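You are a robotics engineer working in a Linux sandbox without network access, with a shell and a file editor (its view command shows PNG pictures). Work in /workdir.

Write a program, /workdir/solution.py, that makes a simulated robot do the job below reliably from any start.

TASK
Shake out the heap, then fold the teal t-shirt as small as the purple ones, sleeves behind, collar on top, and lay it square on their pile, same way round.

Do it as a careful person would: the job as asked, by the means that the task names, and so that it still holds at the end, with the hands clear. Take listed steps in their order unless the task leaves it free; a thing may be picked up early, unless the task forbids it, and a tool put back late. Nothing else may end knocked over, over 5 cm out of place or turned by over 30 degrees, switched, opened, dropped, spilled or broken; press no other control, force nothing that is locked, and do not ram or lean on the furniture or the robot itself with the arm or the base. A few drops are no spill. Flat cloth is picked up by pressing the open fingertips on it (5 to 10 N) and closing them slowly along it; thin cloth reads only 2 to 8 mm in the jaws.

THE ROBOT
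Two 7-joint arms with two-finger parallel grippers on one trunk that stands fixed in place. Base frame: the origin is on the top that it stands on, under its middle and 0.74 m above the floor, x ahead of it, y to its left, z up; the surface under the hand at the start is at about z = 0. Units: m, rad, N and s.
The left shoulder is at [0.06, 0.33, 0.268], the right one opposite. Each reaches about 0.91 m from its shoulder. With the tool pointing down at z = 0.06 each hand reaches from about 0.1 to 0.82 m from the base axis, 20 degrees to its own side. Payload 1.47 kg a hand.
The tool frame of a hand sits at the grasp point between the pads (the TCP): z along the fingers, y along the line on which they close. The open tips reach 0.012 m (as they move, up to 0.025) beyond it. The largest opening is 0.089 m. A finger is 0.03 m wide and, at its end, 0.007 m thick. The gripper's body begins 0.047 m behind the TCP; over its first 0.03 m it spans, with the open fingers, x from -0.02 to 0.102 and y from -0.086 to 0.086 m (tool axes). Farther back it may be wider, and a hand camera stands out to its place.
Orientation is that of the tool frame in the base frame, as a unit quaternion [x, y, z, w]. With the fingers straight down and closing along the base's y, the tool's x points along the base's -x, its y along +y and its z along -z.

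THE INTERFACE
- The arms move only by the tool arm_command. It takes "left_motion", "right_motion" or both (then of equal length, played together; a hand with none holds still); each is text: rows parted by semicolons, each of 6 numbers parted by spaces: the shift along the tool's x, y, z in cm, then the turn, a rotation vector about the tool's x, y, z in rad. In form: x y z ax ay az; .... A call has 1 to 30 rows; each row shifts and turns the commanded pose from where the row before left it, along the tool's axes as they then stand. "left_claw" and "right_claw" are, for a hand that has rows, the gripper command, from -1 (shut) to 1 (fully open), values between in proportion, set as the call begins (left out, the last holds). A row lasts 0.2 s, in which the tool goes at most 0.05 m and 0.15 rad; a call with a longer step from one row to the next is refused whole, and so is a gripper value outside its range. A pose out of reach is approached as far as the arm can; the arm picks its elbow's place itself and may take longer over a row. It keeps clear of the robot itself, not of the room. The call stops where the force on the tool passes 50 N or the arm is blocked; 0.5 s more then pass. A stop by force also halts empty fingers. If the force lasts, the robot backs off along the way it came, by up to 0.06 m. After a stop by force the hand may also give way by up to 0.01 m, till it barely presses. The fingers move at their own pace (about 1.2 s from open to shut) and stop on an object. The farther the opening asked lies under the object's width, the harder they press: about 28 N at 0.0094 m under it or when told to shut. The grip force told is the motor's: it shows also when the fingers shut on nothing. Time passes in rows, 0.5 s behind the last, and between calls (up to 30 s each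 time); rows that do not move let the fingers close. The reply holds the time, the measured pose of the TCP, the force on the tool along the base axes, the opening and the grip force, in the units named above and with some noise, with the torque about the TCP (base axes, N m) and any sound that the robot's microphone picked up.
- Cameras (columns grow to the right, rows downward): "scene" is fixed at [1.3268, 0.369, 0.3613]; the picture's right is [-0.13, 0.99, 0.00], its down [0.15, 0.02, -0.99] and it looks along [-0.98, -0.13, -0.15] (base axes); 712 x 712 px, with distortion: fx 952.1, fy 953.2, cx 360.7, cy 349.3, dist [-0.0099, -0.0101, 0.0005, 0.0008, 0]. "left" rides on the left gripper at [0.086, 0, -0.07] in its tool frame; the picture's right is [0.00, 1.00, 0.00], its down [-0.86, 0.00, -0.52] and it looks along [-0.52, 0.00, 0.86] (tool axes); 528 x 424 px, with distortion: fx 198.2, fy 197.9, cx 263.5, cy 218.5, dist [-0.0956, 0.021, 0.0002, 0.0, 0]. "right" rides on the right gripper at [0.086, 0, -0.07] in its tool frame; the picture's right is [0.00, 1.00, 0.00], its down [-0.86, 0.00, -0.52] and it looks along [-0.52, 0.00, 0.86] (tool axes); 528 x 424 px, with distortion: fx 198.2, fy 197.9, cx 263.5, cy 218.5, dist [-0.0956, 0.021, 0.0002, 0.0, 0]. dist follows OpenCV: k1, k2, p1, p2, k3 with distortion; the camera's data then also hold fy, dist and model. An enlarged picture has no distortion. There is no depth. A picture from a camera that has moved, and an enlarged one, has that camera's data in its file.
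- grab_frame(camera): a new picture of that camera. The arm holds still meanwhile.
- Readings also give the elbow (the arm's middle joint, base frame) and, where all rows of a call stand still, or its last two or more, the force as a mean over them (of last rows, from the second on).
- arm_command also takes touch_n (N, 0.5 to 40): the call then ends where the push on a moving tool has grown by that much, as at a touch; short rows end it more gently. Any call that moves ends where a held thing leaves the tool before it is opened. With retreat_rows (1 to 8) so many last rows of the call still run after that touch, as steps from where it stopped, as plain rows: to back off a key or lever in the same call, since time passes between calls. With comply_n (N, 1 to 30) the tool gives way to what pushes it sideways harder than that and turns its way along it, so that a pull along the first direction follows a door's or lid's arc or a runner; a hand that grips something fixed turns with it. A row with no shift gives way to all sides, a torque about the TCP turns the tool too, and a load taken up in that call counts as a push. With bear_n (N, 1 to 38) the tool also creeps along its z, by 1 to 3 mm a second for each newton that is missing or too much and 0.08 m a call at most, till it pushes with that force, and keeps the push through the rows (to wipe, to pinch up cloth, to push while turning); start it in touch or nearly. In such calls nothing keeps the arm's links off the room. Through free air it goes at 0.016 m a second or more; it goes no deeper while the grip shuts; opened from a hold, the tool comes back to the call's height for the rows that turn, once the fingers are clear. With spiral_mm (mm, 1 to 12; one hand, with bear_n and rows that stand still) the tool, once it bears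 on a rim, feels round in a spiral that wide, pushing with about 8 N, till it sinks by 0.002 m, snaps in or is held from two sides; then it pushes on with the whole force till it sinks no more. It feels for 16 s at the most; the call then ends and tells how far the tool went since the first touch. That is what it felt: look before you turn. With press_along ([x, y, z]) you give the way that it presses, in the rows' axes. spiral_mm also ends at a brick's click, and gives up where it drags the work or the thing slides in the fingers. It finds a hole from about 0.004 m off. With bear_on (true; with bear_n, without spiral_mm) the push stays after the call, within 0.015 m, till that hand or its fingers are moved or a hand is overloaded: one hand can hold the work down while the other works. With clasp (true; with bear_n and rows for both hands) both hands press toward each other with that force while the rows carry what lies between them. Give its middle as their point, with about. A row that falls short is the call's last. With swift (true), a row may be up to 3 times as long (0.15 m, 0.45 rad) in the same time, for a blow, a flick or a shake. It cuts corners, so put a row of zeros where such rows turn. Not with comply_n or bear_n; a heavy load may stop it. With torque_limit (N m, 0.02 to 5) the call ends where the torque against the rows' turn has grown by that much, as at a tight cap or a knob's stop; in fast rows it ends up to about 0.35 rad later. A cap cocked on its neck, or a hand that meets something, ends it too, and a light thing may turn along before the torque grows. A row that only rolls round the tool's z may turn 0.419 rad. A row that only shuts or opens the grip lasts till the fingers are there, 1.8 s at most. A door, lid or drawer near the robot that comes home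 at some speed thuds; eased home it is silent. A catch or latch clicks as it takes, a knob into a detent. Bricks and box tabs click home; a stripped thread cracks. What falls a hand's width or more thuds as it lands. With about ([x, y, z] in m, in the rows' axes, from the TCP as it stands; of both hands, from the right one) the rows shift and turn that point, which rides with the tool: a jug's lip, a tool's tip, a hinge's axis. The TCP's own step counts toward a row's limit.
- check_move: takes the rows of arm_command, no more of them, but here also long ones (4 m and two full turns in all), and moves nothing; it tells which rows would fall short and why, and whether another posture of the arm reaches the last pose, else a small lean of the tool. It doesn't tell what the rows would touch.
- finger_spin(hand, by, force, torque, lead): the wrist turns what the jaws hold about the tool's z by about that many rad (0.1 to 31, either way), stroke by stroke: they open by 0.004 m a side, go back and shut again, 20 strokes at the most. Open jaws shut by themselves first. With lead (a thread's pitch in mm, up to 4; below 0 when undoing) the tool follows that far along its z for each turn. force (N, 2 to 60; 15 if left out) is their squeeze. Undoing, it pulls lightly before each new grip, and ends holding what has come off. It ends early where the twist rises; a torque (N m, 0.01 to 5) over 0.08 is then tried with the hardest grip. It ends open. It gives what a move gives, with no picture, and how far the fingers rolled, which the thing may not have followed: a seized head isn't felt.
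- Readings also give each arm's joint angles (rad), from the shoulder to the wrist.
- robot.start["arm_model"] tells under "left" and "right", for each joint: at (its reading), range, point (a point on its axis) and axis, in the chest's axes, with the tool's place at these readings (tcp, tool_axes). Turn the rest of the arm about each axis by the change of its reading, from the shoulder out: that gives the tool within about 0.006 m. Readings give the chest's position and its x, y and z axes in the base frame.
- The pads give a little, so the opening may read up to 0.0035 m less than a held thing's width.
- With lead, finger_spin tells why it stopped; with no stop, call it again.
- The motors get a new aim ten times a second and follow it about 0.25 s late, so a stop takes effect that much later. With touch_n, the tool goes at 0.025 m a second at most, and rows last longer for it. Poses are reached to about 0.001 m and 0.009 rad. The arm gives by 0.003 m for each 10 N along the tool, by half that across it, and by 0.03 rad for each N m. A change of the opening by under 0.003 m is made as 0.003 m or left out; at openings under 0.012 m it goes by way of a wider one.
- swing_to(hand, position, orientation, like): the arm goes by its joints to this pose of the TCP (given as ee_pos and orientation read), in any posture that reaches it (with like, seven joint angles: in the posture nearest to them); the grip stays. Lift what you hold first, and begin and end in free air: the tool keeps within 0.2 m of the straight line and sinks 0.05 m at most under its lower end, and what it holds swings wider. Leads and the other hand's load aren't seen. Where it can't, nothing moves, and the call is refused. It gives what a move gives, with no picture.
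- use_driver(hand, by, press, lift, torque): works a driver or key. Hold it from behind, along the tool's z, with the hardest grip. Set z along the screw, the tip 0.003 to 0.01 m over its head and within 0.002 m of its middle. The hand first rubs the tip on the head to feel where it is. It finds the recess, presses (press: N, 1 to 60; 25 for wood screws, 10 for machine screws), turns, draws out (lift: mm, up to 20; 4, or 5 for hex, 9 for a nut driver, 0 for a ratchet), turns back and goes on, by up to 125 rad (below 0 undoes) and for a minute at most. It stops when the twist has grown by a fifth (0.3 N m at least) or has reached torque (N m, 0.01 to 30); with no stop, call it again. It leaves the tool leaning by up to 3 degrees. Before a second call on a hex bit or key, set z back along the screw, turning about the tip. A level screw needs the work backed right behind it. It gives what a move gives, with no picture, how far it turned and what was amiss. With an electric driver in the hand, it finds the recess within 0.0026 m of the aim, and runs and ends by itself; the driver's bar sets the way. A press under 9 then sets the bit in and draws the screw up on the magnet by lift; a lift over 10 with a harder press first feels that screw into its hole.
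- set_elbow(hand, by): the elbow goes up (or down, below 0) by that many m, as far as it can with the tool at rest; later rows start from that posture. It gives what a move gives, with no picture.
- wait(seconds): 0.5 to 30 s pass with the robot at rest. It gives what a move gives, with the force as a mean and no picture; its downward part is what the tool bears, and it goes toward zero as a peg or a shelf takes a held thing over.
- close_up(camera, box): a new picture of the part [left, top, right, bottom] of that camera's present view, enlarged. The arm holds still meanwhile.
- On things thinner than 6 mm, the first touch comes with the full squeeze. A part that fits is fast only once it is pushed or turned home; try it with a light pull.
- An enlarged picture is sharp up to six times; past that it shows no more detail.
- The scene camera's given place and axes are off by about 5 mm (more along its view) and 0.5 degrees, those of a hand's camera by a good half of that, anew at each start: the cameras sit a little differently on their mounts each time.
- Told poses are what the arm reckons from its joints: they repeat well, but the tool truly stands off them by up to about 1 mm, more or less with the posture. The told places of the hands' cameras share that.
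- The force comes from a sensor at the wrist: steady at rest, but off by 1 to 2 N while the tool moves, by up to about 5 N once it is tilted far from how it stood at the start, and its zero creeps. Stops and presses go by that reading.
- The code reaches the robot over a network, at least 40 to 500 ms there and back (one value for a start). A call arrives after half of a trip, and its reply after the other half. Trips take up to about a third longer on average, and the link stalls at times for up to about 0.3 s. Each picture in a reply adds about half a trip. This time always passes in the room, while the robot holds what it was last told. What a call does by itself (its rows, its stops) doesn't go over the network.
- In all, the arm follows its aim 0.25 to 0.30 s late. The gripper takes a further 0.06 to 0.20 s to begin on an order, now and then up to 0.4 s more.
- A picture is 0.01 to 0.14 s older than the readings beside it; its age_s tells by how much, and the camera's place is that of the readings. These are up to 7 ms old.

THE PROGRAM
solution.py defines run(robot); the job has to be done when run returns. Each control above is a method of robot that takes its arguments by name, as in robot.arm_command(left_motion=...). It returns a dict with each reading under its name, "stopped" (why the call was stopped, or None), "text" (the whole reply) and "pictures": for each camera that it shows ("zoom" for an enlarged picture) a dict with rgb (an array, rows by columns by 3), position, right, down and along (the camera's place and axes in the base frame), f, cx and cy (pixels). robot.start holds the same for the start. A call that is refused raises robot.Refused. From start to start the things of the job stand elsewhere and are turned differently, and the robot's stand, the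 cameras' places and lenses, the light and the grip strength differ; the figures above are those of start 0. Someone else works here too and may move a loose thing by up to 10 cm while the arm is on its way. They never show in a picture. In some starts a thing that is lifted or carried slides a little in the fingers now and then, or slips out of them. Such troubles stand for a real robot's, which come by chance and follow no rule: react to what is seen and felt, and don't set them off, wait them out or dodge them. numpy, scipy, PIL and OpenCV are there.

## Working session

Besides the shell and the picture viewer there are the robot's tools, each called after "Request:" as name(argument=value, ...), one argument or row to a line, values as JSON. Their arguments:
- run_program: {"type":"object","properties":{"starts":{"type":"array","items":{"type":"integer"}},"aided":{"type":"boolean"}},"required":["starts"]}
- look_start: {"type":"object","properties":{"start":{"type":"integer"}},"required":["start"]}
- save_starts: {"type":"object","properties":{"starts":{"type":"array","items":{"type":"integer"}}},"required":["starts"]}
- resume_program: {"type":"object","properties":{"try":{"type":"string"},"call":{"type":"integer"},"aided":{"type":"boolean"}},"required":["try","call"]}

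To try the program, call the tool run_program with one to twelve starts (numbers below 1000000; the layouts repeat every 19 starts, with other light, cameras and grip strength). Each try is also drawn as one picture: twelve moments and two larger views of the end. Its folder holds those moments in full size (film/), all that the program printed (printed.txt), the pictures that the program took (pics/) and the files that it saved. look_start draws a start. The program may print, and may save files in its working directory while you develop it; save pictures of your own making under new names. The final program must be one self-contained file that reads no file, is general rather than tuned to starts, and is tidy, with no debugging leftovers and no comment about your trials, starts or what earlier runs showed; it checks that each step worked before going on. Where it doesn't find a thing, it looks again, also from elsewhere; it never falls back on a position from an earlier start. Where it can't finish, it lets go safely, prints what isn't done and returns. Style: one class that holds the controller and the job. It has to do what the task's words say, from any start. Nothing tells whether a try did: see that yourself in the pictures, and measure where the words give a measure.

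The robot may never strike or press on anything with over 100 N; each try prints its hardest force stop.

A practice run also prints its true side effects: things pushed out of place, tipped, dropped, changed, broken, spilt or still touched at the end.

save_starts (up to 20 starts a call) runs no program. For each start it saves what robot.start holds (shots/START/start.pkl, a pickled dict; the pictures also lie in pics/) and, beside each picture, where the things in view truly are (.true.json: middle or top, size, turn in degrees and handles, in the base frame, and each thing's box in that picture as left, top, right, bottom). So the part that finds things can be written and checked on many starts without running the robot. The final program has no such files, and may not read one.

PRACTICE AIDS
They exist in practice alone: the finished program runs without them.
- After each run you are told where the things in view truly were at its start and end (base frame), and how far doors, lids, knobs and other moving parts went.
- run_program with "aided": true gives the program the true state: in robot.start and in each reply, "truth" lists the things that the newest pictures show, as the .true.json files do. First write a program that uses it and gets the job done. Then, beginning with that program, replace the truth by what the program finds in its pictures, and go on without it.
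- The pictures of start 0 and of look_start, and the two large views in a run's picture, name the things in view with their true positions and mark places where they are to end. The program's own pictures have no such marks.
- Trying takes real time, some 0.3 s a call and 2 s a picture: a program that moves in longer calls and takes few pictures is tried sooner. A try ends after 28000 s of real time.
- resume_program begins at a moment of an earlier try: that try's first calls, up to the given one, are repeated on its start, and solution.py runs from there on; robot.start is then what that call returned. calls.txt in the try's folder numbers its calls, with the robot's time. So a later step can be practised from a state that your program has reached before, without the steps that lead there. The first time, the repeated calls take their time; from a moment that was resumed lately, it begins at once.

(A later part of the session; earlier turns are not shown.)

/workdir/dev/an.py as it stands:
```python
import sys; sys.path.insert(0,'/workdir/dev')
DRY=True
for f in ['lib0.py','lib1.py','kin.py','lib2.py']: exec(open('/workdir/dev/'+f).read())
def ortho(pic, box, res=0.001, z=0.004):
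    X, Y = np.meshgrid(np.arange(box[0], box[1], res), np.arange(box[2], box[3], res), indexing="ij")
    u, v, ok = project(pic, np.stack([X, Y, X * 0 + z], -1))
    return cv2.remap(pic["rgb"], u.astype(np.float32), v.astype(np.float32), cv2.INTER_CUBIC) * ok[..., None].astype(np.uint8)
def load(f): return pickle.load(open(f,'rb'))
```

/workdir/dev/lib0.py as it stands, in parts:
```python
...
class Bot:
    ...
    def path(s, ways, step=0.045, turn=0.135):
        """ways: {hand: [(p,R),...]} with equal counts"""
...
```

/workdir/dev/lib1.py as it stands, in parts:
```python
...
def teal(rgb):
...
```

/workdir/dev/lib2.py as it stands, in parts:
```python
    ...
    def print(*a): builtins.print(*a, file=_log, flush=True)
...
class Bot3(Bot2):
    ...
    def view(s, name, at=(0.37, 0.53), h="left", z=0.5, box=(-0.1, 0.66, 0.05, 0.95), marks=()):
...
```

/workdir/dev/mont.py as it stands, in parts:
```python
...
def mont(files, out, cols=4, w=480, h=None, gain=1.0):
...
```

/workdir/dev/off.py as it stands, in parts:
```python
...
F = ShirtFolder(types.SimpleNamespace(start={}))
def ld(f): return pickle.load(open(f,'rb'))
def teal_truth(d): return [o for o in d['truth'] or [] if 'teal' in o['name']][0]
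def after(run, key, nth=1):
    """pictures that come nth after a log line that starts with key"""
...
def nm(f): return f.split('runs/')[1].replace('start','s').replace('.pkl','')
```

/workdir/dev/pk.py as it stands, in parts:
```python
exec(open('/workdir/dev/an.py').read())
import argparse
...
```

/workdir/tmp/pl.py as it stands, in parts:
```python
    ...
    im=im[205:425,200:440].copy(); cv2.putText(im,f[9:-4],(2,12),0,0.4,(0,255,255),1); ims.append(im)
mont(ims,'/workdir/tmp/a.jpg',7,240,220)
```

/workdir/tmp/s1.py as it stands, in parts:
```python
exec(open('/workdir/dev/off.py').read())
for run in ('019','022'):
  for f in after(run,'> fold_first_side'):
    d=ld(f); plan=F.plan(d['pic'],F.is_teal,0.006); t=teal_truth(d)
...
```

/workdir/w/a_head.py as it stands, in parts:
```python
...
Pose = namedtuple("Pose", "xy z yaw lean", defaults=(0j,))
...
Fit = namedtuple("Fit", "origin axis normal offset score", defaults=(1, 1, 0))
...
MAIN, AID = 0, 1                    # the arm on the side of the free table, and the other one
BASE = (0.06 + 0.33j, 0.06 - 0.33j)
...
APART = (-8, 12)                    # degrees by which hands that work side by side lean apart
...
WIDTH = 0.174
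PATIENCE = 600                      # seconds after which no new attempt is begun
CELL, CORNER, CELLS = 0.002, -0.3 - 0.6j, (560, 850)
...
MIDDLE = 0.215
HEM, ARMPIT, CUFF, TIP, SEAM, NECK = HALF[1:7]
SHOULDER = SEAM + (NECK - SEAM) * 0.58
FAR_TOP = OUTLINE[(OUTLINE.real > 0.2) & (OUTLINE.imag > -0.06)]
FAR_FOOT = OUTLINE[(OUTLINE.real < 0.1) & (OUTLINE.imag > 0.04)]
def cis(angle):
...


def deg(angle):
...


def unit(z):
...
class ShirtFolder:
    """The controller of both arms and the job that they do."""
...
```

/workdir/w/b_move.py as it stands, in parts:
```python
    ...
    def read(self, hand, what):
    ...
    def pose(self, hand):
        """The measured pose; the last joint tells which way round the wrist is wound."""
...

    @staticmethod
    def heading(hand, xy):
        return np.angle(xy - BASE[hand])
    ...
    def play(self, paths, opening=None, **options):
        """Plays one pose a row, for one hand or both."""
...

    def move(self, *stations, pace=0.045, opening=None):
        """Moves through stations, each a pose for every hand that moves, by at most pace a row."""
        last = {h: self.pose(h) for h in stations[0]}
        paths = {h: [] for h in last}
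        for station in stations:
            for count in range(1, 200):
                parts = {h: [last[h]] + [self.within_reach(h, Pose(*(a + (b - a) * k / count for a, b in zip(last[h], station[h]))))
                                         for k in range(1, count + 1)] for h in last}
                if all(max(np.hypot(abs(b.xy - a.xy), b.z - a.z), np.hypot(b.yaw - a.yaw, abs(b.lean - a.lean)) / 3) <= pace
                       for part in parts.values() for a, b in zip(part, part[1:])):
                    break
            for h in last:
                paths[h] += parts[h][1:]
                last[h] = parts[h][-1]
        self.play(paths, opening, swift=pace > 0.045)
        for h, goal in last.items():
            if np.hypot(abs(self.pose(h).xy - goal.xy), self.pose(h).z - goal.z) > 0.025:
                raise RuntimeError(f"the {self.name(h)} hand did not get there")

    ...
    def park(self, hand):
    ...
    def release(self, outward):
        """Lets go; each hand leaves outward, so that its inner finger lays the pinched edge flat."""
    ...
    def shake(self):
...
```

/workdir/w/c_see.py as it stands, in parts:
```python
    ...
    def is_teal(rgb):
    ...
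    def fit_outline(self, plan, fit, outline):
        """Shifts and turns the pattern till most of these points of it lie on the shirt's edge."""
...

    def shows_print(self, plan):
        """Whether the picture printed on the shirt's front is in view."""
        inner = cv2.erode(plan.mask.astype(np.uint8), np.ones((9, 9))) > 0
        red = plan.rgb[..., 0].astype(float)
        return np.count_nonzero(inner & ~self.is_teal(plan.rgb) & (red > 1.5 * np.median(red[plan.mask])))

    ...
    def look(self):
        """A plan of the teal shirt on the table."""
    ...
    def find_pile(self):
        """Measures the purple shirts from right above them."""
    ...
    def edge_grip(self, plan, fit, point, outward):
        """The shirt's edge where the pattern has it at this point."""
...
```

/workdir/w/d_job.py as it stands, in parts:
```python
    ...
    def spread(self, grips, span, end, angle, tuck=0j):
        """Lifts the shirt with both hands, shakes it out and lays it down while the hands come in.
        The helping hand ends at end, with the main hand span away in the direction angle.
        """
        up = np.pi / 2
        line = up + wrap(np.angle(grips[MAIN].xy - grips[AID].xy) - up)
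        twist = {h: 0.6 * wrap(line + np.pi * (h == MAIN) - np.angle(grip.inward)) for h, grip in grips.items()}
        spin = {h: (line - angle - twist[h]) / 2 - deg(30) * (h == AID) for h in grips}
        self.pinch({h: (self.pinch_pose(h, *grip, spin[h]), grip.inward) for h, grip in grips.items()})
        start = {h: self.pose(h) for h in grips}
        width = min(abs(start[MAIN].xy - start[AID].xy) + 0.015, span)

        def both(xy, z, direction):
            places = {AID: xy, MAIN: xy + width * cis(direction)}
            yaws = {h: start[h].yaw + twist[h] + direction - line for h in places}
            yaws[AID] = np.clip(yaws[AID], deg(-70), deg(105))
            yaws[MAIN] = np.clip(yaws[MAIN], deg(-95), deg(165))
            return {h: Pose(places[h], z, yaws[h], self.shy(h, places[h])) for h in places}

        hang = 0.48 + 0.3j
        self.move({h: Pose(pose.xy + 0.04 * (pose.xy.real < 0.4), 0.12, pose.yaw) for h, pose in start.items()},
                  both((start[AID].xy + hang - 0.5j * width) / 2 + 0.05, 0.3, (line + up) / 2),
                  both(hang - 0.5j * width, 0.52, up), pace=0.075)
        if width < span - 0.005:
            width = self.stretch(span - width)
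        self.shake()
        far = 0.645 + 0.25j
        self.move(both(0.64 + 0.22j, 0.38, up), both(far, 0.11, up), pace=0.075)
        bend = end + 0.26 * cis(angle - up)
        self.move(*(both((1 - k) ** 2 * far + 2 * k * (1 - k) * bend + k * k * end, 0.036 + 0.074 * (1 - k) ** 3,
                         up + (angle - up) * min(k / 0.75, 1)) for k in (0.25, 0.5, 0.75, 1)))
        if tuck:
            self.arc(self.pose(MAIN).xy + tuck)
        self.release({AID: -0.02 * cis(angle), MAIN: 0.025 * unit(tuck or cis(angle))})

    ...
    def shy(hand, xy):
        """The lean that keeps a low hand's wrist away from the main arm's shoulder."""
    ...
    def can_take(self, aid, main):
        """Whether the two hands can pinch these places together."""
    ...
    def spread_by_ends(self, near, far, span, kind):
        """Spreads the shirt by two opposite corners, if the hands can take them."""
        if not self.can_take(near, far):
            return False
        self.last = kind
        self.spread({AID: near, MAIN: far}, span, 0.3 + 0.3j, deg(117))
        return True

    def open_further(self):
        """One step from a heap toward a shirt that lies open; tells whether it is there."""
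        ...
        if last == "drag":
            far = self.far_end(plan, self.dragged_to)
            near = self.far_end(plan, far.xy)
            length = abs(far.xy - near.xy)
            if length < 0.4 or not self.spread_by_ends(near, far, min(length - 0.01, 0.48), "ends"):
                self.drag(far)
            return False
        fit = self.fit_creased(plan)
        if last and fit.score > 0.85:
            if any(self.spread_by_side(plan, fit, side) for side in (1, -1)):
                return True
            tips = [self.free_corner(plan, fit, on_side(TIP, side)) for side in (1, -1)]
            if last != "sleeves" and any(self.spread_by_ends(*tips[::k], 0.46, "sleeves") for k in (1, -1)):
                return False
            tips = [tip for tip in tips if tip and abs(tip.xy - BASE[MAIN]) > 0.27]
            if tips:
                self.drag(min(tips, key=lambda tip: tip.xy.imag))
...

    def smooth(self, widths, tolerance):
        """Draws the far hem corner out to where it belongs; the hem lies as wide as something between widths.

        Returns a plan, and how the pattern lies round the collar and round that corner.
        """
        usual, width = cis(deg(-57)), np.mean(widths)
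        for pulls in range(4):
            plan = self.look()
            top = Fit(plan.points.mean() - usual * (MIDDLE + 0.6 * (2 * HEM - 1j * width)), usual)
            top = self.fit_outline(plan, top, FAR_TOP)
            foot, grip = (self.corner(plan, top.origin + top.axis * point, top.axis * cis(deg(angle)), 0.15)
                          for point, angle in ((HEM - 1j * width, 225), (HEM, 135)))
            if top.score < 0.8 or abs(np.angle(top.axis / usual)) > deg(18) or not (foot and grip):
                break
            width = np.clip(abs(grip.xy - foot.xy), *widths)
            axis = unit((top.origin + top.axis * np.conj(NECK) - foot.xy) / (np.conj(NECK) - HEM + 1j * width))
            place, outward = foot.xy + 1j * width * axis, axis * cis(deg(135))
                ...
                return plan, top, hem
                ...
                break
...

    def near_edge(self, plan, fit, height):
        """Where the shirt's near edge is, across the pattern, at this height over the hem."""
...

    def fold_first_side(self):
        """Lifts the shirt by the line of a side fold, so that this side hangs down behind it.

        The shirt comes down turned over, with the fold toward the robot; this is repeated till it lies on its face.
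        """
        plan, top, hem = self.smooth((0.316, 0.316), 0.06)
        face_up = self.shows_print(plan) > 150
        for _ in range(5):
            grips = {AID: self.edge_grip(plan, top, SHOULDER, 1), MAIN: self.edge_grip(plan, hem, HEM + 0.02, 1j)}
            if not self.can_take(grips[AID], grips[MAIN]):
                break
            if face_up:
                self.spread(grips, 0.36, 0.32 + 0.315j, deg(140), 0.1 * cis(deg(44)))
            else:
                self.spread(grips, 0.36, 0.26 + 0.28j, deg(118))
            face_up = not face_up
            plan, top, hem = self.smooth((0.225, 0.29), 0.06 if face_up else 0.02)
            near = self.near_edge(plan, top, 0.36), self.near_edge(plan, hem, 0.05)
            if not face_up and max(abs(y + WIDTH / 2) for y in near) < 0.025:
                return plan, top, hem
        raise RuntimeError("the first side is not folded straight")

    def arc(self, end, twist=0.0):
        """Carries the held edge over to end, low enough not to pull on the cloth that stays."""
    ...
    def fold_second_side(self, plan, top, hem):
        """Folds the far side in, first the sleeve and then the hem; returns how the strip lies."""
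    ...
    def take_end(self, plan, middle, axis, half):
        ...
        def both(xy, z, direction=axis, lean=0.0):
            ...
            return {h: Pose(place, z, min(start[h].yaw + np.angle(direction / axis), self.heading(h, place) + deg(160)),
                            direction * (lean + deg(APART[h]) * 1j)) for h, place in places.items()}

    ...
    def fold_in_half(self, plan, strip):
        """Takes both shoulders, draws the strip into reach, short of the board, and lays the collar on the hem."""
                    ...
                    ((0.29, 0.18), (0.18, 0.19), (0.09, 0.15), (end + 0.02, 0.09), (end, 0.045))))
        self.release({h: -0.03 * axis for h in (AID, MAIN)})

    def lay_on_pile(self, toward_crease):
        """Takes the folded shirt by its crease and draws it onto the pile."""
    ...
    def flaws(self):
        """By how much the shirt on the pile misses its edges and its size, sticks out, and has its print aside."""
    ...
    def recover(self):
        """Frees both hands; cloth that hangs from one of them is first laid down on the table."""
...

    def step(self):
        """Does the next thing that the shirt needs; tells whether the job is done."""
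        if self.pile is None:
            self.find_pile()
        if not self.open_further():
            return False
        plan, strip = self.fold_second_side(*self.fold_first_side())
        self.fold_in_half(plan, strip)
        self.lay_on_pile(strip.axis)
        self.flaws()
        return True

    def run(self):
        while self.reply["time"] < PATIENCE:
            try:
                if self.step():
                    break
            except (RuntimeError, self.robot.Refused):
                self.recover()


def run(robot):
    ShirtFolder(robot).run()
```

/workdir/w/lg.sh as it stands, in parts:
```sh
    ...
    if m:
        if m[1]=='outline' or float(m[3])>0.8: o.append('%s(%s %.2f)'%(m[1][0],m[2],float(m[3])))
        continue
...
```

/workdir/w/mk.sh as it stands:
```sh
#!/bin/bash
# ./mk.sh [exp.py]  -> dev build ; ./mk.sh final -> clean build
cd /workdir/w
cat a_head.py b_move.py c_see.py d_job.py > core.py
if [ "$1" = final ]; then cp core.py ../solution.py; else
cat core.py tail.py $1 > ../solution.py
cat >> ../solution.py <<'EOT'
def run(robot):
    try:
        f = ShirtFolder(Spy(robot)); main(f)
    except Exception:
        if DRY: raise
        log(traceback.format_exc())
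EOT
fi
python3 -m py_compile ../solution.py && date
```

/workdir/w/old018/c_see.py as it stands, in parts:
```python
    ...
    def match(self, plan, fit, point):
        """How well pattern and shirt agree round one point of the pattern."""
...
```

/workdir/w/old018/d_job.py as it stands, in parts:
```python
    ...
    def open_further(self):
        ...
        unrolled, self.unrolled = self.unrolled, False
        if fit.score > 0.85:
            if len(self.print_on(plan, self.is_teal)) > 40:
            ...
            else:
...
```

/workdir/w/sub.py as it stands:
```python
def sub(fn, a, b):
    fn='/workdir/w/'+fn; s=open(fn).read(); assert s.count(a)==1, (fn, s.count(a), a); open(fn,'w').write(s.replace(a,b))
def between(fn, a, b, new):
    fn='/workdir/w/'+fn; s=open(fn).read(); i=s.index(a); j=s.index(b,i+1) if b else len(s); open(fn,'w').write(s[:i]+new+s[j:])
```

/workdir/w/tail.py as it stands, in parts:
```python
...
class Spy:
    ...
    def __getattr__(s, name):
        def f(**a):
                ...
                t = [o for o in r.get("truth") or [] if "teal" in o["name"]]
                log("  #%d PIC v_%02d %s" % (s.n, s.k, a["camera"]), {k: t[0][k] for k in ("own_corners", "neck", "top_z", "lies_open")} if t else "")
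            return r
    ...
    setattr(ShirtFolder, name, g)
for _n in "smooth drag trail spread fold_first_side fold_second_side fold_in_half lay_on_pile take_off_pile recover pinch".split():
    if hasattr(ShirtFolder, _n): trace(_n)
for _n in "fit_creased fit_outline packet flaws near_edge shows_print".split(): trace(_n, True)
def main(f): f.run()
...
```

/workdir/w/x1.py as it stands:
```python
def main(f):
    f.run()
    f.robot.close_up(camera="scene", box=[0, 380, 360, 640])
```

```bash
cd /workdir/w && python3 - <<'E'
from sub import *
between('d_job.py','        width = min(abs(start[MAIN].xy - start[AID].xy) + 0.015, span)','        far = 0.645 + 0.25j','''
        def both(xy, z, direction, width=None):
            places = {AID: xy, MAIN: xy + (width or span) * cis(direction)}
            yaws = {h: start[h].yaw + twist[h] + direction - line for h in places}
            yaws[AID] = np.clip(yaws[AID], deg(-70), deg(105))
            yaws[MAIN] = np.clip(yaws[MAIN], deg(-95), deg(165))
            return {h: Pose(places[h], z, yaws[h], self.shy(h, places[h])) for h in places}

        hang, gap = 0.48 + 0.3j, min(self.gap() + 0.035, span)
        self.move({h: Pose(pose.xy + 0.04 * (pose.xy.real < 0.4), 0.12, pose.yaw) for h, pose in start.items()},
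                  both((start[AID].xy + hang - 0.5j * gap) / 2 + 0.05, 0.3, (line + up) / 2, gap - 0.015),
                  both(hang - 0.5j * gap, 0.52, up, gap), pace=0.075)
        if gap < span - 0.01:
            with suppress(RuntimeError):        # the hands part till the cloth is taut
                self.move(both(hang - 0.5j * span, 0.52, up), touch_n=6)
            span = self.gap()
        self.shake()
''')
sub('b_move.py','def move(self, *stations, pace=0.045, opening=None):','def move(self, *stations, pace=0.045, **options):')
sub('b_move.py','self.play(paths, opening, swift=pace > 0.045)','self.play(paths, swift=pace > 0.045, **options)')
sub('b_move.py','''    @staticmethod
    def heading(hand, xy):''','''    def gap(self):
        return abs(self.pose(MAIN).xy - self.pose(AID).xy)

    @staticmethod
    def heading(hand, xy):''')
sub('d_job.py','span, 0.3 + 0.3j, deg(117))','span, 0.28 + 0.29j, deg(121))')
between('d_job.py','    def smooth(self','    def near_edge','''    def survey(self):
        """Finds the shirt lying with its far side open.

        Returns a plan, how the pattern lies round the collar and round the far hem corner, and whether that is flat.
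        """
        plan = self.look()
        guesses = (Fit(plan.points.mean() - axis * (MIDDLE + 0.02j), axis) for axis in cis(deg([-55, -75])))
        top = max((self.fit_outline(plan, guess, FAR_TOP) for guess in guesses), key=lambda fit: fit.score)
        corner = self.corner(plan, top.origin + top.axis * HEM, top.axis * cis(deg(135)), 0.15)
        if top.score < 0.87 or corner is None:
            raise RuntimeError("the shirt does not lie open")
        seam = top.origin + top.axis * ARMPIT - corner.xy
        hem = self.fit_outline(plan, Fit(corner.xy - unit(seam) * HEM, unit(seam)), FAR_FOOT)
        return plan, top, hem, abs(seam) > abs(ARMPIT - HEM) - 0.018 and hem.score > 0.8

''')
between('d_job.py','    def fold_first_side','    def arc','''    def fold_first_side(self):
        """Lifts the shirt by the line of a side fold, so that this side hangs down behind it.

        The shirt comes down turned over, with the fold toward the robot; this is repeated till it lies on its face.
        """
        plan, top, hem, flat = self.survey()
        face_up = self.print_area(plan) > 0.0006
        for _ in range(6):
            grips = {AID: self.edge_grip(plan, top, SHOULDER, 1), MAIN: self.edge_grip(plan, hem, HEM + 0.02, 1j)}
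            if not self.can_take(grips[AID], grips[MAIN]):
                break
            folding, face_up = face_up and flat, not face_up
            if folding:
                self.spread(grips, 0.36, 0.32 + 0.315j, deg(140), 0.08 * cis(deg(44)))
            else:
                self.spread(grips, 0.36, 0.26 + 0.28j, deg(120))
            plan, top, hem, flat = self.survey()
            near = self.near_edge(plan, top, 0.36), self.near_edge(plan, hem, 0.05)
            if folding and flat and max(abs(y + WIDTH / 2) for y in near) < 0.025:
                return plan, top, hem
        raise RuntimeError("the first side is not folded straight")

''')
sub('c_see.py','''    def shows_print(self, plan):
        """Whether the picture printed on the shirt's front is in view."""''','''    def print_area(self, plan):
        """How much of the picture printed on the shirt's front is in view."""''')
sub('c_see.py','''        return np.count_nonzero(inner & ~self.is_teal(plan.rgb) & (red > 1.5 * np.median(red[plan.mask])))''','''        return CELL ** 2 * np.count_nonzero(inner & ~self.is_teal(plan.rgb) & (red > 1.5 * np.median(red[plan.mask])))''')
sub('d_job.py','''                            direction * (lean + deg(APART[h]) * 1j)) for h, place in places.items()}''','''                            direction * (lean + deg(APART[h]) * 1j) + self.shy(AID, places[AID]))
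                    for h, place in places.items()}''')
sub('d_job.py','''        self.release({h: -0.03 * axis for h in (AID, MAIN)})
''','''        self.release({h: -0.03 * axis for h in (AID, MAIN)})
        self.park(AID)
''')
sub('tail.py','"smooth drag','"drag')
sub('tail.py','near_edge shows_print"','near_edge print_area survey"')
sub('lg.sh',"(shows_print|near_edge) (\\S+)',l)\n    if m: o.append({'s':'p','n':'n'}[m[1][0]]+m[2][:6]); continue","(shows_print|print_area|near_edge) (\\S+)',l)\n    if m: o.append({'s':'p','p':'p','n':'n'}[m[1][0]]+m[2][:6]); continue\n    m=re.match(r'= survey .*?th=(\\S+) .*?sc=(\\S+?)\\).*th=(\\S+) .*sc=(\\S+?)\\) (\\w+)',l)\n    if m: o.append('S(%s %.2f %s %.2f %s)'%(m[1],float(m[2]),m[3],float(m[4]),'flat' if m[5]=='True' else 'ROLL')); continue\n    if l.startswith('= flaws'): o.append('\\n   '+l.strip()+'\\n'); continue")
E
sed -i "s/if m\[1\]=='outline' or float(m\[3\])>0.8:/if (m[1]=='outline' and float(m[3])<0.87 or 'FOLD_SECOND_SIDE' in o[-6:]) or (m[1]!='outline' and float(m[3])>0.8):/" lg.sh
./mk.sh x1.py; cd ..; cat > tmp/s3.py <<'E'
exec(open('/workdir/dev/off.py').read())
import itertools
for run in ('019','022'):
  for f in sorted(set(list(after(run,'> fold_first_side'))+list(after(run,r'> spread.*\} 0.360')))):
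    d=ld(f); plan=F.plan(d['pic'],F.is_teal,0.006); t=teal_truth(d); F.look=lambda: plan
    try: _,top,hem,flat=F.survey()
    except RuntimeError as e: print(nm(f),e); continue
    c=hem.origin+hem.axis*HEM
    e=min(abs(complex(*k[:2])-c) for k in t['own_corners'][:2])
    g={AID: F.edge_grip(plan, top, SHOULDER, 1), MAIN: F.edge_grip(plan, hem, HEM + 0.02, 1j)}
    print('%-14s top %.0f %.2f hem %.0f %.2f flat %d  true corner off %.3f open %.2f print %.4f near %.3f %.3f  R reach %.3f'%(nm(f),np.degrees(np.angle(top.axis)),top.score,np.degrees(np.angle(hem.axis)),hem.score,flat,e,t['lies_open'],F.print_area(plan),F.near_edge(plan, top, 0.36),F.near_edge(plan, hem, 0.05),abs(g[AID].xy-BASE[AID])))
E
python3 tmp/s3.py
```

```text
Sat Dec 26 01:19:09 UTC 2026
019_s0/v_05    top -60 0.95 hem -48 1.00 flat 1  true corner off 0.011 open 0.92 print 0.0036 near -0.134 -0.154  R reach 0.800
019_s0/v_12 the shirt does not lie open
019_s10/v_04   top -62 0.98 hem -66 0.87 flat 0  true corner off 0.040 open 0.93 print 0.0038 near -0.166 -0.166  R reach 0.787
019_s11/v_05   top -63 0.98 hem -52 1.00 flat 1  true corner off 0.004 open 0.98 print 0.0043 near -0.208 -0.158  R reach 0.787
019_s11/v_14 the shirt does not lie open
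019_s13/v_04 the shirt does not lie open
019_s2/v_05 the shirt does not lie open
019_s2/v_10 the shirt does not lie open
019_s3/v_05 the shirt does not lie open
019_s5/v_09    top -61 0.95 hem -50 1.00 flat 1  true corner off 0.003 open 0.93 print 0.0043 near -0.154 -0.138  R reach 0.789
019_s6/v_04    top -65 0.98 hem -56 1.00 flat 1  true corner off 0.003 open 0.93 print 0.0041 near -0.146 -0.151  R reach 0.779
019_s8/v_09    top -63 0.98 hem -53 1.00 flat 1  true corner off 0.002 open 0.95 print 0.0037 near -0.153 -0.154  R reach 0.784
019_s9/v_05    top -60 1.00 hem -68 0.93 flat 0  true corner off 0.016 open 0.88 print 0.0000 near -0.195 -0.143  R reach 0.789
019_s9/v_18    top -61 0.88 hem -67 0.93 flat 0  true corner off 0.065 open 0.84 print 0.0000 near -0.152 -0.148  R reach 0.803
022_s1/v_08    top -63 0.98 hem -53 1.00 flat 1  true corner off 0.003 open 0.97 print 0.0047 near -0.195 -0.153  R reach 0.777
022_s1/v_09    top -58 0.98 hem -46 1.00 flat 1  true corner off 0.000 open 0.74 print 0.0000 near -0.096 -0.064  R reach 0.830
022_s1/v_16    top -60 0.98 hem -75 0.80 flat 0  true corner off 0.089 open 0.83 print 0.0000 near -0.184 -0.165  R reach 0.793
022_s1/v_24 the shirt does not lie open
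022_s12/v_05 the shirt does not lie open
022_s12/v_09   top -64 0.98 hem -62 0.93 flat 0  true corner off 0.048 open 0.93 print 0.0044 near -0.186 -0.140  R reach 0.776
022_s12/v_10   top -58 0.98 hem -55 1.00 flat 0  true corner off 0.034 open 0.68 print 0.0000 near -0.106 -0.078  R reach 0.861
022_s14/v_07   top -56 0.98 hem -55 1.00 flat 0  true corner off 0.068 open 0.89 print 0.0045 near -0.192 -0.160  R reach 0.826
022_s14/v_08   top -51 0.95 hem -46 1.00 flat 0  true corner off 0.075 open 0.64 print 0.0000 near -0.121 -0.075  R reach 0.884
022_s14/v_14   top -63 0.95 hem -54 1.00 flat 1  true corner off 0.009 open 0.92 print 0.0044 near -0.145 -0.164  R reach 0.785
022_s14/v_15 the shirt does not lie open
022_s14/v_20   top -62 0.98 hem -64 1.00 flat 0  true corner off 0.058 open 0.89 print 0.0000 near -0.158 -0.163  R reach 0.788
022_s15/v_10   top -60 0.95 hem -62 0.93 flat 0  true corner off 0.086 open 0.87 print 0.0000 near -0.189 -0.147  R reach 0.819
022_s15/v_18   top -63 0.95 hem -70 0.80 flat 0  true corner off 0.084 open 0.84 print 0.0000 near -0.163 -0.155  R reach 0.793
022_s15/v_25   top -61 0.98 hem -67 0.87 flat 0  true corner off 0.100 open 0.85 print 0.0042 near -0.168 -0.150  R reach 0.793
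022_s16/v_06 the shirt does not lie open
022_s16/v_13   top -57 0.98 hem -51 1.00 flat 1  true corner off 0.005 open 0.97 print 0.0047 near -0.209 -0.150  R reach 0.807
022_s16/v_14   top -56 0.95 hem -43 1.00 flat 1  true corner off 0.007 open 0.75 print 0.0000 near -0.110 -0.067  R reach 0.855
022_s18/v_05 the shirt does not lie open
022_s18/v_09   top -58 0.90 hem -55 1.00 flat 1  true corner off 0.029 open 0.88 print 0.0039 near -0.142 -0.149  R reach 0.799
022_s18/v_10   top -57 0.98 hem -43 1.00 flat 1  true corner off 0.020 open 0.72 print 0.0000 near -0.107 -0.069  R reach 0.845
022_s18/v_20   top -63 0.93 hem -65 0.87 flat 0  true corner off 0.074 open 0.84 print 0.0000 near -0.160 -0.159  R reach 0.796
022_s2/v_06 the shirt does not lie open
022_s2/v_10 the shirt does not lie open
022_s2/v_16    top -60 0.95 hem -60 0.87 flat 0  true corner off 0.064 open 0.86 print 0.0039 near -0.142 -0.146  R reach 0.796
022_s2/v_17    top -64 0.93 hem -47 1.00 flat 1  true corner off 0.015 open 0.65 print 0.0000 near -0.086 -0.067  R reach 0.821
022_s4/v_06    top -60 0.98 hem -71 0.80 flat 0  true corner off 0.016 open 0.90 print 0.0037 near -0.145 -0.163  R reach 0.798
022_s4/v_11 the shirt does not lie open
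022_s4/v_16    top -58 0.98 hem -61 0.93 flat 0  true corner off 0.049 open 0.91 print 0.0037 near -0.177 -0.155  R reach 0.807
022_s4/v_17    top -57 0.95 hem -47 1.00 flat 0  true corner off 0.049 open 0.65 print 0.0000 near -0.106 -0.066  R reach 0.855
022_s5/v_08    top -58 0.98 hem -49 1.00 flat 1  true corner off 0.004 open 0.97 print 0.0042 near -0.201 -0.135  R reach 0.805
022_s5/v_09    top -55 0.95 hem -47 1.00 flat 1  true corner off 0.003 open 0.73 print 0.0000 near -0.094 -0.059  R reach 0.795
022_s5/v_19    top -61 0.98 hem -50 1.00 flat 1  true corner off 0.006 open 0.96 print 0.0043 near -0.158 -0.148  R reach 0.796
022_s5/v_20    top -59 1.00 hem -48 1.00 flat 1  true corner off 0.005 open 0.73 print 0.0000 near -0.087 -0.066  R reach 0.819
022_s6/v_05    top -60 0.95 hem -64 0.87 flat 0  true corner off 0.026 open 0.84 print 0.0041 near -0.144 -0.156  R reach 0.795
022_s6/v_10    top -59 0.98 hem -46 1.00 flat 1  true corner off 0.001 open 0.94 print 0.0000 near -0.193 -0.147  R reach 0.804
022_s6/v_11    top -77 0.98 hem -70 1.00 flat 1  true corner off 0.005 open 0.82 print 0.0022 near -0.100 -0.127  R reach 0.724
022_s6/v_17    top -64 0.95 hem -52 1.00 flat 1  true corner off 0.004 open 0.95 print 0.0041 near -0.188 -0.157  R reach 0.783
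022_s6/v_18    top -52 0.98 hem -43 1.00 flat 1  true corner off 0.003 open 0.75 print 0.0000 near -0.110 -0.071  R reach 0.852
022_s8/v_05    top -64 0.98 hem -52 1.00 flat 1  true corner off 0.002 open 0.93 print 0.0037 near -0.137 -0.153  R reach 0.781
022_s8/v_06    top -58 0.95 hem -44 1.00 flat 1  true corner off 0.005 open 0.74 print 0.0000 near -0.092 -0.063  R reach 0.832
022_s8/v_13 the shirt does not lie open
022_s8/v_19    top -64 0.95 hem -56 1.00 flat 1  true corner off 0.001 open 0.94 print 0.0038 near -0.168 -0.152  R reach 0.771
022_s8/v_20    top -56 0.98 hem -48 1.00 flat 1  true corner off 0.006 open 0.73 print 0.0000 near -0.091 -0.067  R reach 0.825
022_s9/v_06    top -62 1.00 hem -55 1.00 flat 1  true corner off 0.016 open 0.94 print 0.0000 near -0.199 -0.149  R reach 0.775
022_s9/v_07    top -77 0.98 hem -67 1.00 flat 1  true corner off 0.002 open 0.82 print 0.0023 near -0.102 -0.138  R reach 0.744
022_s9/v_15    top -64 0.95 hem -59 1.00 flat 0  true corner off 0.047 open 0.90 print 0.0000 near -0.175 -0.149  R reach 0.796
022_s9/v_16    top -86 0.98 hem -77 1.00 flat 1  true corner off 0.002 open 0.81 print 0.0021 near -0.095 -0.146  R reach 0.712
022_s9/v_20    top -66 0.98 hem -56 1.00 flat 1  true corner off 0.007 open 0.97 print 0.0000 near -0.216 -0.152  R reach 0.773
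022_s9/v_21    top -77 0.98 hem -69 1.00 flat 1  true corner off 0.004 open 0.82 print 0.0025 near -0.100 -0.127  R reach 0.734
```

```bash
cd /workdir && cat > tmp/tc.py <<'E'
exec(open('/workdir/dev/an.py').read())
import sys
sys.path.insert(0,'/workdir/dev')
from mont import mont
ims=[]; B=[0.0,0.62,0.2,0.87]; W=460
for f in sys.argv[1:]:
    d=load(f); res=(B[3]-B[2])/W; im=ortho(d['pic'],B,res,0.006); m=teal(im)>0
    g=np.median(im[m][:,1]) if m.any() else 100
    o=np.clip((im[:,:,::-1].astype(float)*130/g-110)*2.0+110,0,255).astype(np.uint8).copy()
    t=[k for k in d['truth'] or [] if 'teal' in k['name']]
    for c in (t[0]['own_corners'] if t else []):
        cv2.circle(o,(int((c[1]-B[2])/res),int((c[0]-B[0])/res)),4,(0,0,255),1); cv2.putText(o,'%.0f'%(1000*c[2]),(int((c[1]-B[2])/res)+5,int((c[0]-B[0])/res)),0,0.4,(0,0,255),1)
    cv2.putText(o,f.replace('runs/','').replace('start','s').replace('.pkl',''),(3,13),0,0.45,(0,255,255),1); ims.append(o)
mont(ims,'/workdir/tmp/a.jpg',4,ims[0].shape[1],ims[0].shape[0])
E
python3 tmp/tc.py runs/022_start12/v_{09,10}.pkl runs/022_start14/v_{07,08}.pkl runs/022_start4/v_{16,17}.pkl runs/022_start2/v_{16,17}.pkl runs/022_start9/v_{15,16}.pkl runs/022_start18/v_{09,10}.pkl
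```

```text
(no output)
```

View /workdir/tmp/a.jpg

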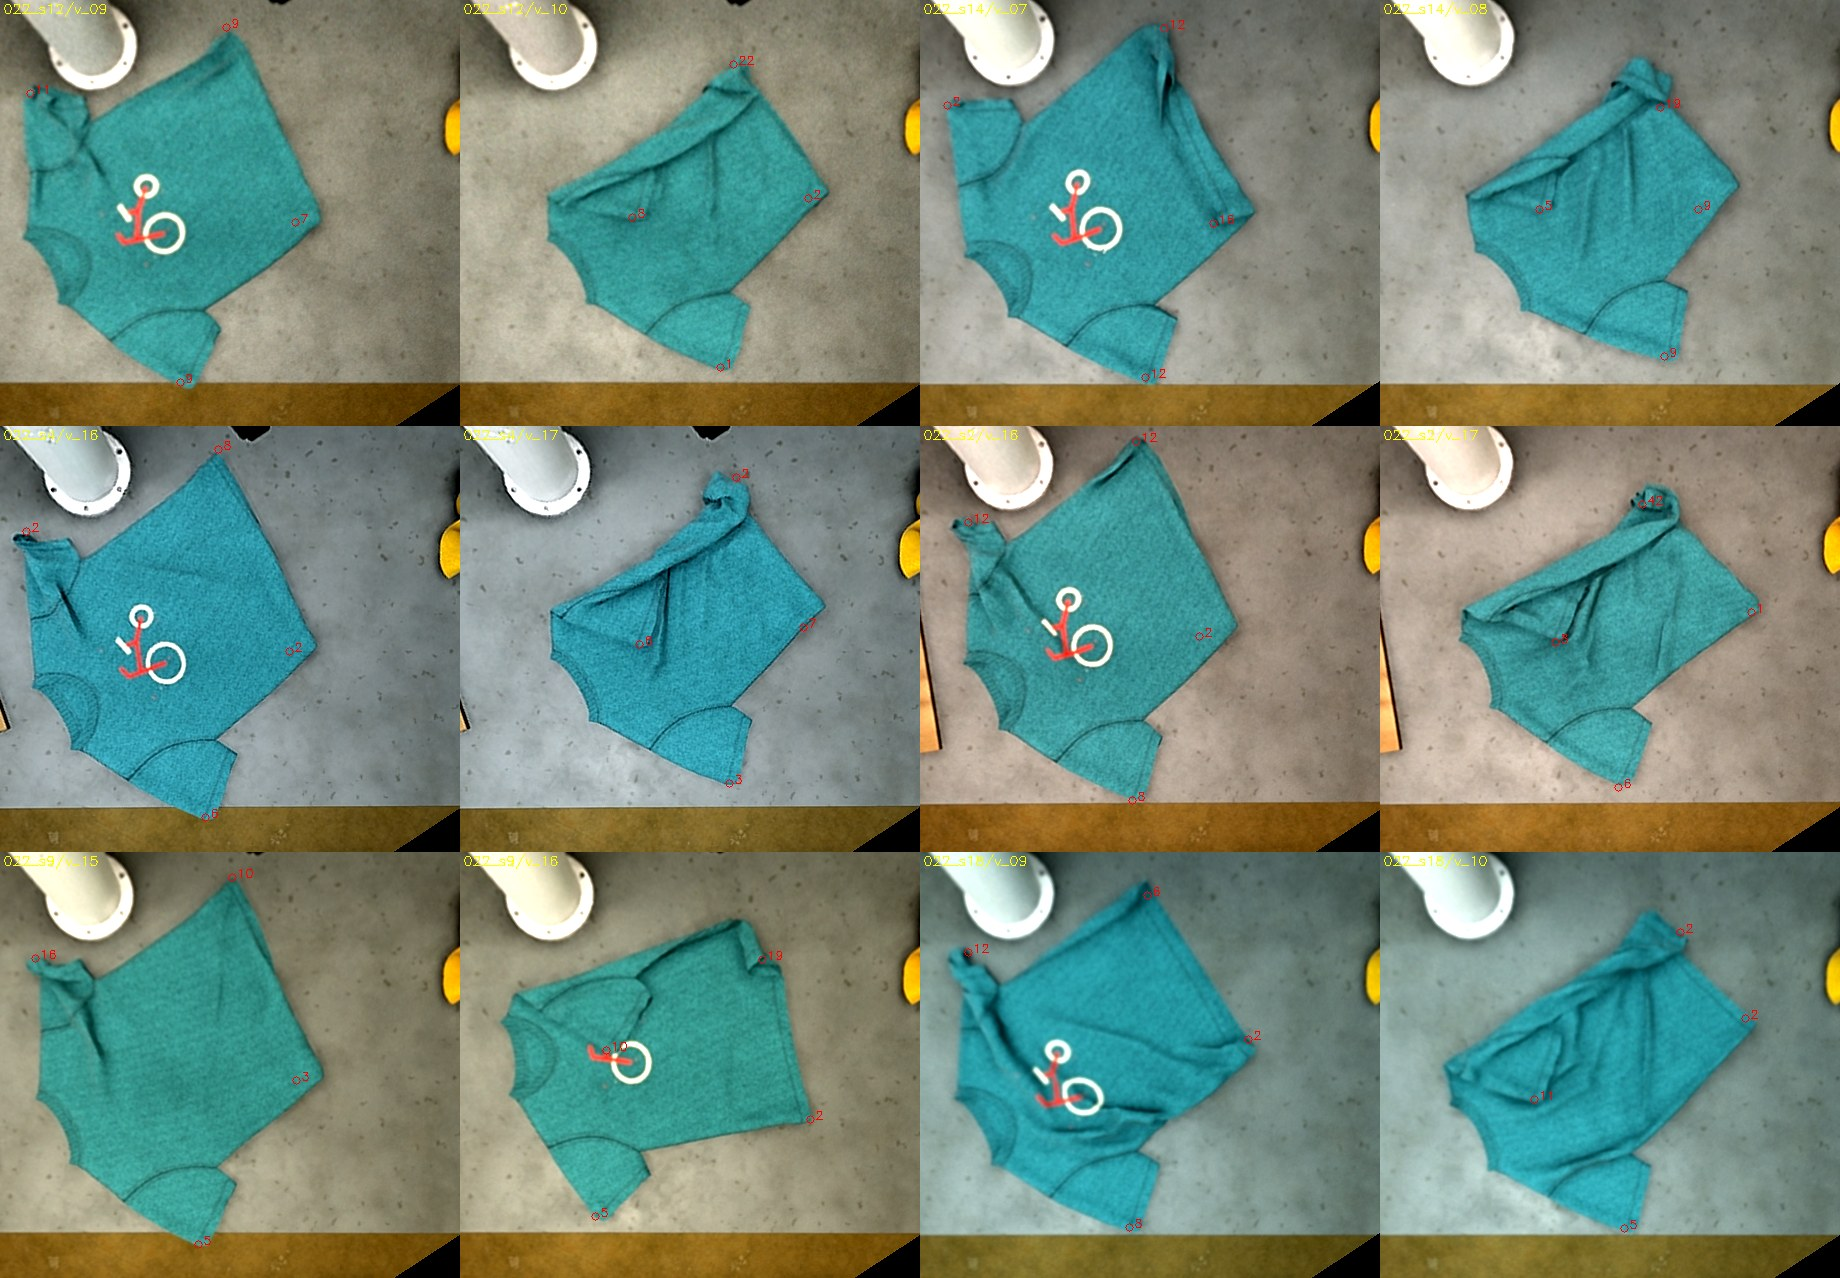

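```bash
cd /workdir/w && python3 - <<'E'
from sub import *
sub('a_head.py','SHOULDER = SEAM + (NECK - SEAM) * 0.58','SHOULDER, NEAR_NECK = SEAM + (NECK - SEAM) * np.array([0.58, 0.85])')
between('d_job.py','            grips = {AID: self.edge_grip(plan, top, SHOULDER, 1)','            plan, top, hem, flat = self.survey()\n            near','''            folding, face_up = face_up and flat, not face_up
            point = SHOULDER if folding else NEAR_NECK
            grips = {AID: self.edge_grip(plan, top, point, 1), MAIN: self.edge_grip(plan, hem, HEM + 0.02, 1j)}
            if not self.can_take(grips[AID], grips[MAIN]):
                break
            landing = (0.32 + 0.315j, deg(140), 0.08 * cis(deg(44))) if folding else (0.26 + 0.28j, deg(120))
            self.spread(grips, abs(point - HEM - 0.02) - 0.02, *landing)
''')
between('d_job.py','    def step(self):',None,'''    def step(self):
        """Does the next thing that the shirt needs; tells whether the job is done."""
        if self.pile is None:
            self.find_pile()
        if not self.open_further():
            return False
        plan, strip = self.fold_second_side(*self.fold_first_side())
        self.fold_in_half(plan, strip)
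        self.lay_on_pile(strip.axis)
        over, size, out, picture = self.flaws()
        return max(*abs(over), *abs(size), *out, abs(picture) - 0.01) < 0.02

    def run(self):
        done = False
        while not done and self.reply["time"] < PATIENCE:
            try:
                done = self.step()
            except (RuntimeError, self.robot.Refused):
                self.recover()
        for hand in (AID, MAIN):
            with suppress(RuntimeError, self.robot.Refused):
                self.park(hand)
        if not done:
            print("Not done: the teal t-shirt does not lie neatly folded on the pile.")


def run(robot):
    ShirtFolder(robot).run()
''')
E
./mk.sh x1.py; cd ..; a=runs/022_start1/v_; b=runs/022_start9/v_; c=runs/021_start11/v_; python3 w/fake.py 1 ${a}01.pkl ${a}04.pkl ${a}05.pkl ${a}06.pkl ${a}07.pkl ${b}06.pkl ${b}07.pkl ${a}09.pkl ${a}10.pkl ${a}11.pkl ${a}01.pkl ${a}12.pkl ${c}09.pkl ${c}09.pkl ${c}09.pkl ${a}04.pkl 2>&1 | grep -v "^  #.* \(swi\|arm\)" | cut -c1-220
```

```text
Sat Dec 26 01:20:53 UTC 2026
  #3 PIC v_01 right 
= packet [(0.318,-0.001) (0.986,0.168) (0.212,0.177) (0.053,-0.006)]
  #6 PIC v_02 left 
= fit_creased Fit(O=(0.445,0.309) th=88 n=-90 off=-0.000 sc=0.710)
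> drag [G((0.363,0.299) in102)] 
> pinch [{0:[(0.363,0.299,0.033 y12 l0@0) (-0.200,0.980)]}] 
> trail [0] 
  #18 PIC v_03 left 
> spread [{1:G((0.351,0.288) in96) 0:G((0.382,0.755) in-90)} 0.458 (0.280,0.290) 2.112] 
> pinch [{1:[(0.351,0.288,0.033 y6 l13@6) (-0.105,0.994)] 0:[(0.382,0.755,0.033 y0 l0@0) (0.007,-1.000)]}] 
  #35 PIC v_04 left 
= fit_creased Fit(O=(0.008,0.573) th=-13 n=-140 off=0.029 sc=0.907)
> spread [{1:G((0.341,0.340) in143) 0:G((0.361,0.741) in-111)} 0.460 (0.280,0.290) 2.112] 
> pinch [{1:[(0.341,0.340,0.033 y53 l17@53) (-0.794,0.608)] 0:[(0.361,0.741,0.033 y-21 l0@0) (-0.366,-0.930)]}] 
  #53 PIC v_05 left 
= fit_creased Fit(O=(0.473,0.636) th=-156 n=-5 off=0.118 sc=0.939)
> spread [{1:G((0.271,0.291) in104) 0:G((0.519,0.483) in114)} 0.298 (0.170,0.255) 1.955] 
> pinch [{1:[(0.271,0.291,0.033 y14 l1@14) (-0.234,0.972)] 0:[(0.519,0.483,0.033 y24 l0@0) (-0.408,0.913)]}] 
> fold_first_side [] 
  #70 PIC v_06 left 
= fit_outline Fit(O=(0.191,0.636) th=-62 n=0 off=1.000 sc=1.000)
= fit_outline Fit(O=(0.191,0.637) th=-62 n=0 off=1.000 sc=1.000)
= fit_outline Fit(O=(0.168,0.604) th=-55 n=0 off=1.000 sc=1.000)
= survey [plan Fit(O=(0.191,0.636) th=-62 n=0 off=1.000 sc=1.000) Fit(O=(0.168,0.604) th=-55 n=0 off=1.000 sc=1.000) True]
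= print_area 0.000
> spread [{1:G((0.445,0.306) in118) 0:G((0.306,0.677) in-145)} 0.390 (0.260,0.280) 2.094] 
> pinch [{1:[(0.445,0.306,0.033 y30 l24@30) (-0.470,0.883)] 0:[(0.306,0.677,0.033 y-55 l0@0) (-0.818,-0.576)]}] 
  #87 PIC v_07 left 
= fit_outline Fit(O=(0.247,0.673) th=-77 n=0 off=1.000 sc=0.976)
= fit_outline Fit(O=(0.247,0.673) th=-77 n=0 off=1.000 sc=0.976)
= fit_outline Fit(O=(0.212,0.653) th=-67 n=0 off=1.000 sc=1.000)
= survey [plan Fit(O=(0.247,0.673) th=-77 n=0 off=1.000 sc=0.976) Fit(O=(0.212,0.653) th=-67 n=0 off=1.000 sc=1.000) True]
= near_edge -0.102
= near_edge -0.138
> spread [{1:G((0.433,0.314) in103) 0:G((0.365,0.698) in-157)} 0.367 (0.320,0.315) 2.443 (0.058,0.056)] 
> pinch [{1:[(0.432,0.317,0.033 y31 l24@31) (-0.231,0.973)] 0:[(0.365,0.698,0.033 y-67 l0@0) (-0.917,-0.399)]}] 
  #105 PIC v_08 left 
= fit_outline Fit(O=(0.175,0.677) th=-58 n=0 off=1.000 sc=0.976)
= fit_outline Fit(O=(0.175,0.677) th=-58 n=0 off=1.000 sc=0.976)
= fit_outline Fit(O=(0.140,0.628) th=-46 n=0 off=1.000 sc=1.000)
= survey [plan Fit(O=(0.175,0.677) th=-58 n=0 off=1.000 sc=0.976) Fit(O=(0.140,0.628) th=-46 n=0 off=1.000 sc=1.000) True]
= near_edge -0.096
= near_edge -0.064
> fold_second_side [plan Fit(O=(0.175,0.677) th=-58 n=0 off=1.000 sc=0.976) Fit(O=(0.140,0.628) th=-46 n=0 off=1.000 sc=1.000)] 
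= near_edge -0.096
= near_edge -0.064
> pinch [{0:[(0.532,0.559,0.033 y-28 l0@0) (-0.465,-0.885)]}] 
      !!!! [left rows 3 minelbowx -0.14 err 0.000 dq 0.26]
  #115 PIC v_09 left 
> pinch [{0:[(0.246,0.703,0.033 y-46 l0@0) (-0.718,-0.696)]}] 
  #125 PIC v_10 left 
= fit_outline Fit(O=(0.149,0.658) th=-54 n=0 off=1.000 sc=0.950)
> fold_in_half [plan Fit(O=(0.149,0.658) th=-54 n=0 off=1.000 sc=0.950)] 
> pinch [{1:[(0.322,0.291,0.033 y36 l12@36) (-0.586,0.810)] 0:[(0.451,0.369,0.033 y36 l8@-144) (-0.586,0.810)]} 0.044 0.500] 
> lay_on_pile [(0.586,-0.810)] 
  #141 PIC v_11 right 
= packet [(0.318,-0.001) (0.986,0.168) (0.212,0.177) (0.053,-0.006)]
  #145 PIC v_12 left 
= packet [(0.383,0.349) (0.458,-0.889) (0.214,0.206) (0.055,-0.000)]
> pinch [{1:[(0.366,0.229,0.033 y27 l12@27) (-0.458,0.889)] 0:[(0.489,0.296,0.033 y27 l8@-153) (-0.458,0.889)]} 0.044 0.500] 
  #161 PIC v_13 right 
= packet [(0.333,0.015) (0.989,0.147) (0.227,0.205) (0.070,-0.011)]
= flaws [[ 0.023 -0.024  0.024 -0.005] [-0.001  0.018] [0.015 0.013 0.011 0.012] (0.038,0.007)]
  #165 PIC v_14 left 
> take_off_pile [] 
  #168 PIC v_15 right 
> pinch [{1:[(0.314,-0.002,0.109 y0 l0@0) (0.000,1.000)]}] 
> trail [1] 
  #181 PIC v_16 left 
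> spread [{1:G((0.358,0.300) in92) 0:G((0.453,0.723) in-129)} 0.423 (0.280,0.290) 2.112] 
> pinch [{1:[(0.358,0.307,0.033 y36 l11@36) (-0.043,0.999)] 0:[(0.453,0.723,0.033 y-39 l0@0) (-0.627,-0.779)]}] 
out of pictures
```

```bash
cd /workdir/w && python3 - <<'E'
from sub import *
sub('d_job.py','if last and fit.score > 0.85:','if fit.score > 0.85:')
E
./mk.sh x1.py; cd ..; a=runs/022_start2/v_; python3 w/fake.py 1 ${a}01.pkl ${a}07.pkl runs/022_start12/v_06.pkl runs/022_start12/v_06.pkl 2>&1 | grep -v "^  #.* \(swi\|arm\)" | cut -c1-220; for f in 022_start18/v_06 022_start8/v_14 022_start2/v_11; do python3 w/fake.py 1 ${a}01.pkl runs/$f.pkl 2>&1 | grep -v "^  #.* \(swi\|arm\)" | cut -c1-220 | sed -n 4,6p; done; python3 dev/om.py ${a}07.pkl runs/022_start12/v_06.pkl runs/022_start18/v_06.pkl runs/022_start8/v_14.pkl ${a}11.pkl runs/022_start1/v_24.pkl -c 6 -w 320 -b 0.0 0.62 0.15 0.87
```

```text
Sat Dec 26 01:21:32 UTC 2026
  #3 PIC v_01 right 
= packet [(0.354,0.082) (0.986,0.168) (0.213,0.177) (0.054,-0.003)]
  #6 PIC v_02 left 
= fit_creased Fit(O=(0.172,0.607) th=-62 n=-17 off=0.129 sc=0.939)
> drag [G((0.543,0.422) in-172)] 
> pinch [{0:[(0.543,0.422,0.033 y98 l0@0) (-0.990,-0.144)]}] 
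> trail [0] 
  #18 PIC v_03 left 
> drag [G((0.053,0.519) in-24)] 
> pinch [{0:[(0.053,0.519,0.033 y66 l8@-114) (0.912,-0.410)]}] 
> trail [0] 
  #30 PIC v_04 left 
> drag [G((0.053,0.519) in-24)] 
> pinch [{0:[(0.053,0.519,0.033 y66 l8@-114) (0.912,-0.410)]}] 
> trail [0] 
out of pictures
= fit_creased Fit(O=(0.191,0.592) th=-64 n=-18 off=0.149 sc=0.909)
> drag [G((0.543,0.420) in-152)] 
> pinch [{0:[(0.543,0.420,0.033 y-62 l0@0) (-0.886,-0.463)]}] 
= fit_creased Fit(O=(0.267,0.557) th=-70 n=1 off=0.080 sc=0.837)
> drag [G((0.409,0.611) in-113)] 
> pinch [{0:[(0.409,0.611,0.033 y-23 l0@0) (-0.393,-0.920)]}] 
= fit_creased Fit(O=(0.433,0.528) th=-170 n=-87 off=0.137 sc=0.899)
> drag [G((0.457,0.377) in148)] 
> pinch [{0:[(0.457,0.377,0.033 y58 l0@0) (-0.846,0.534)]}] 
```

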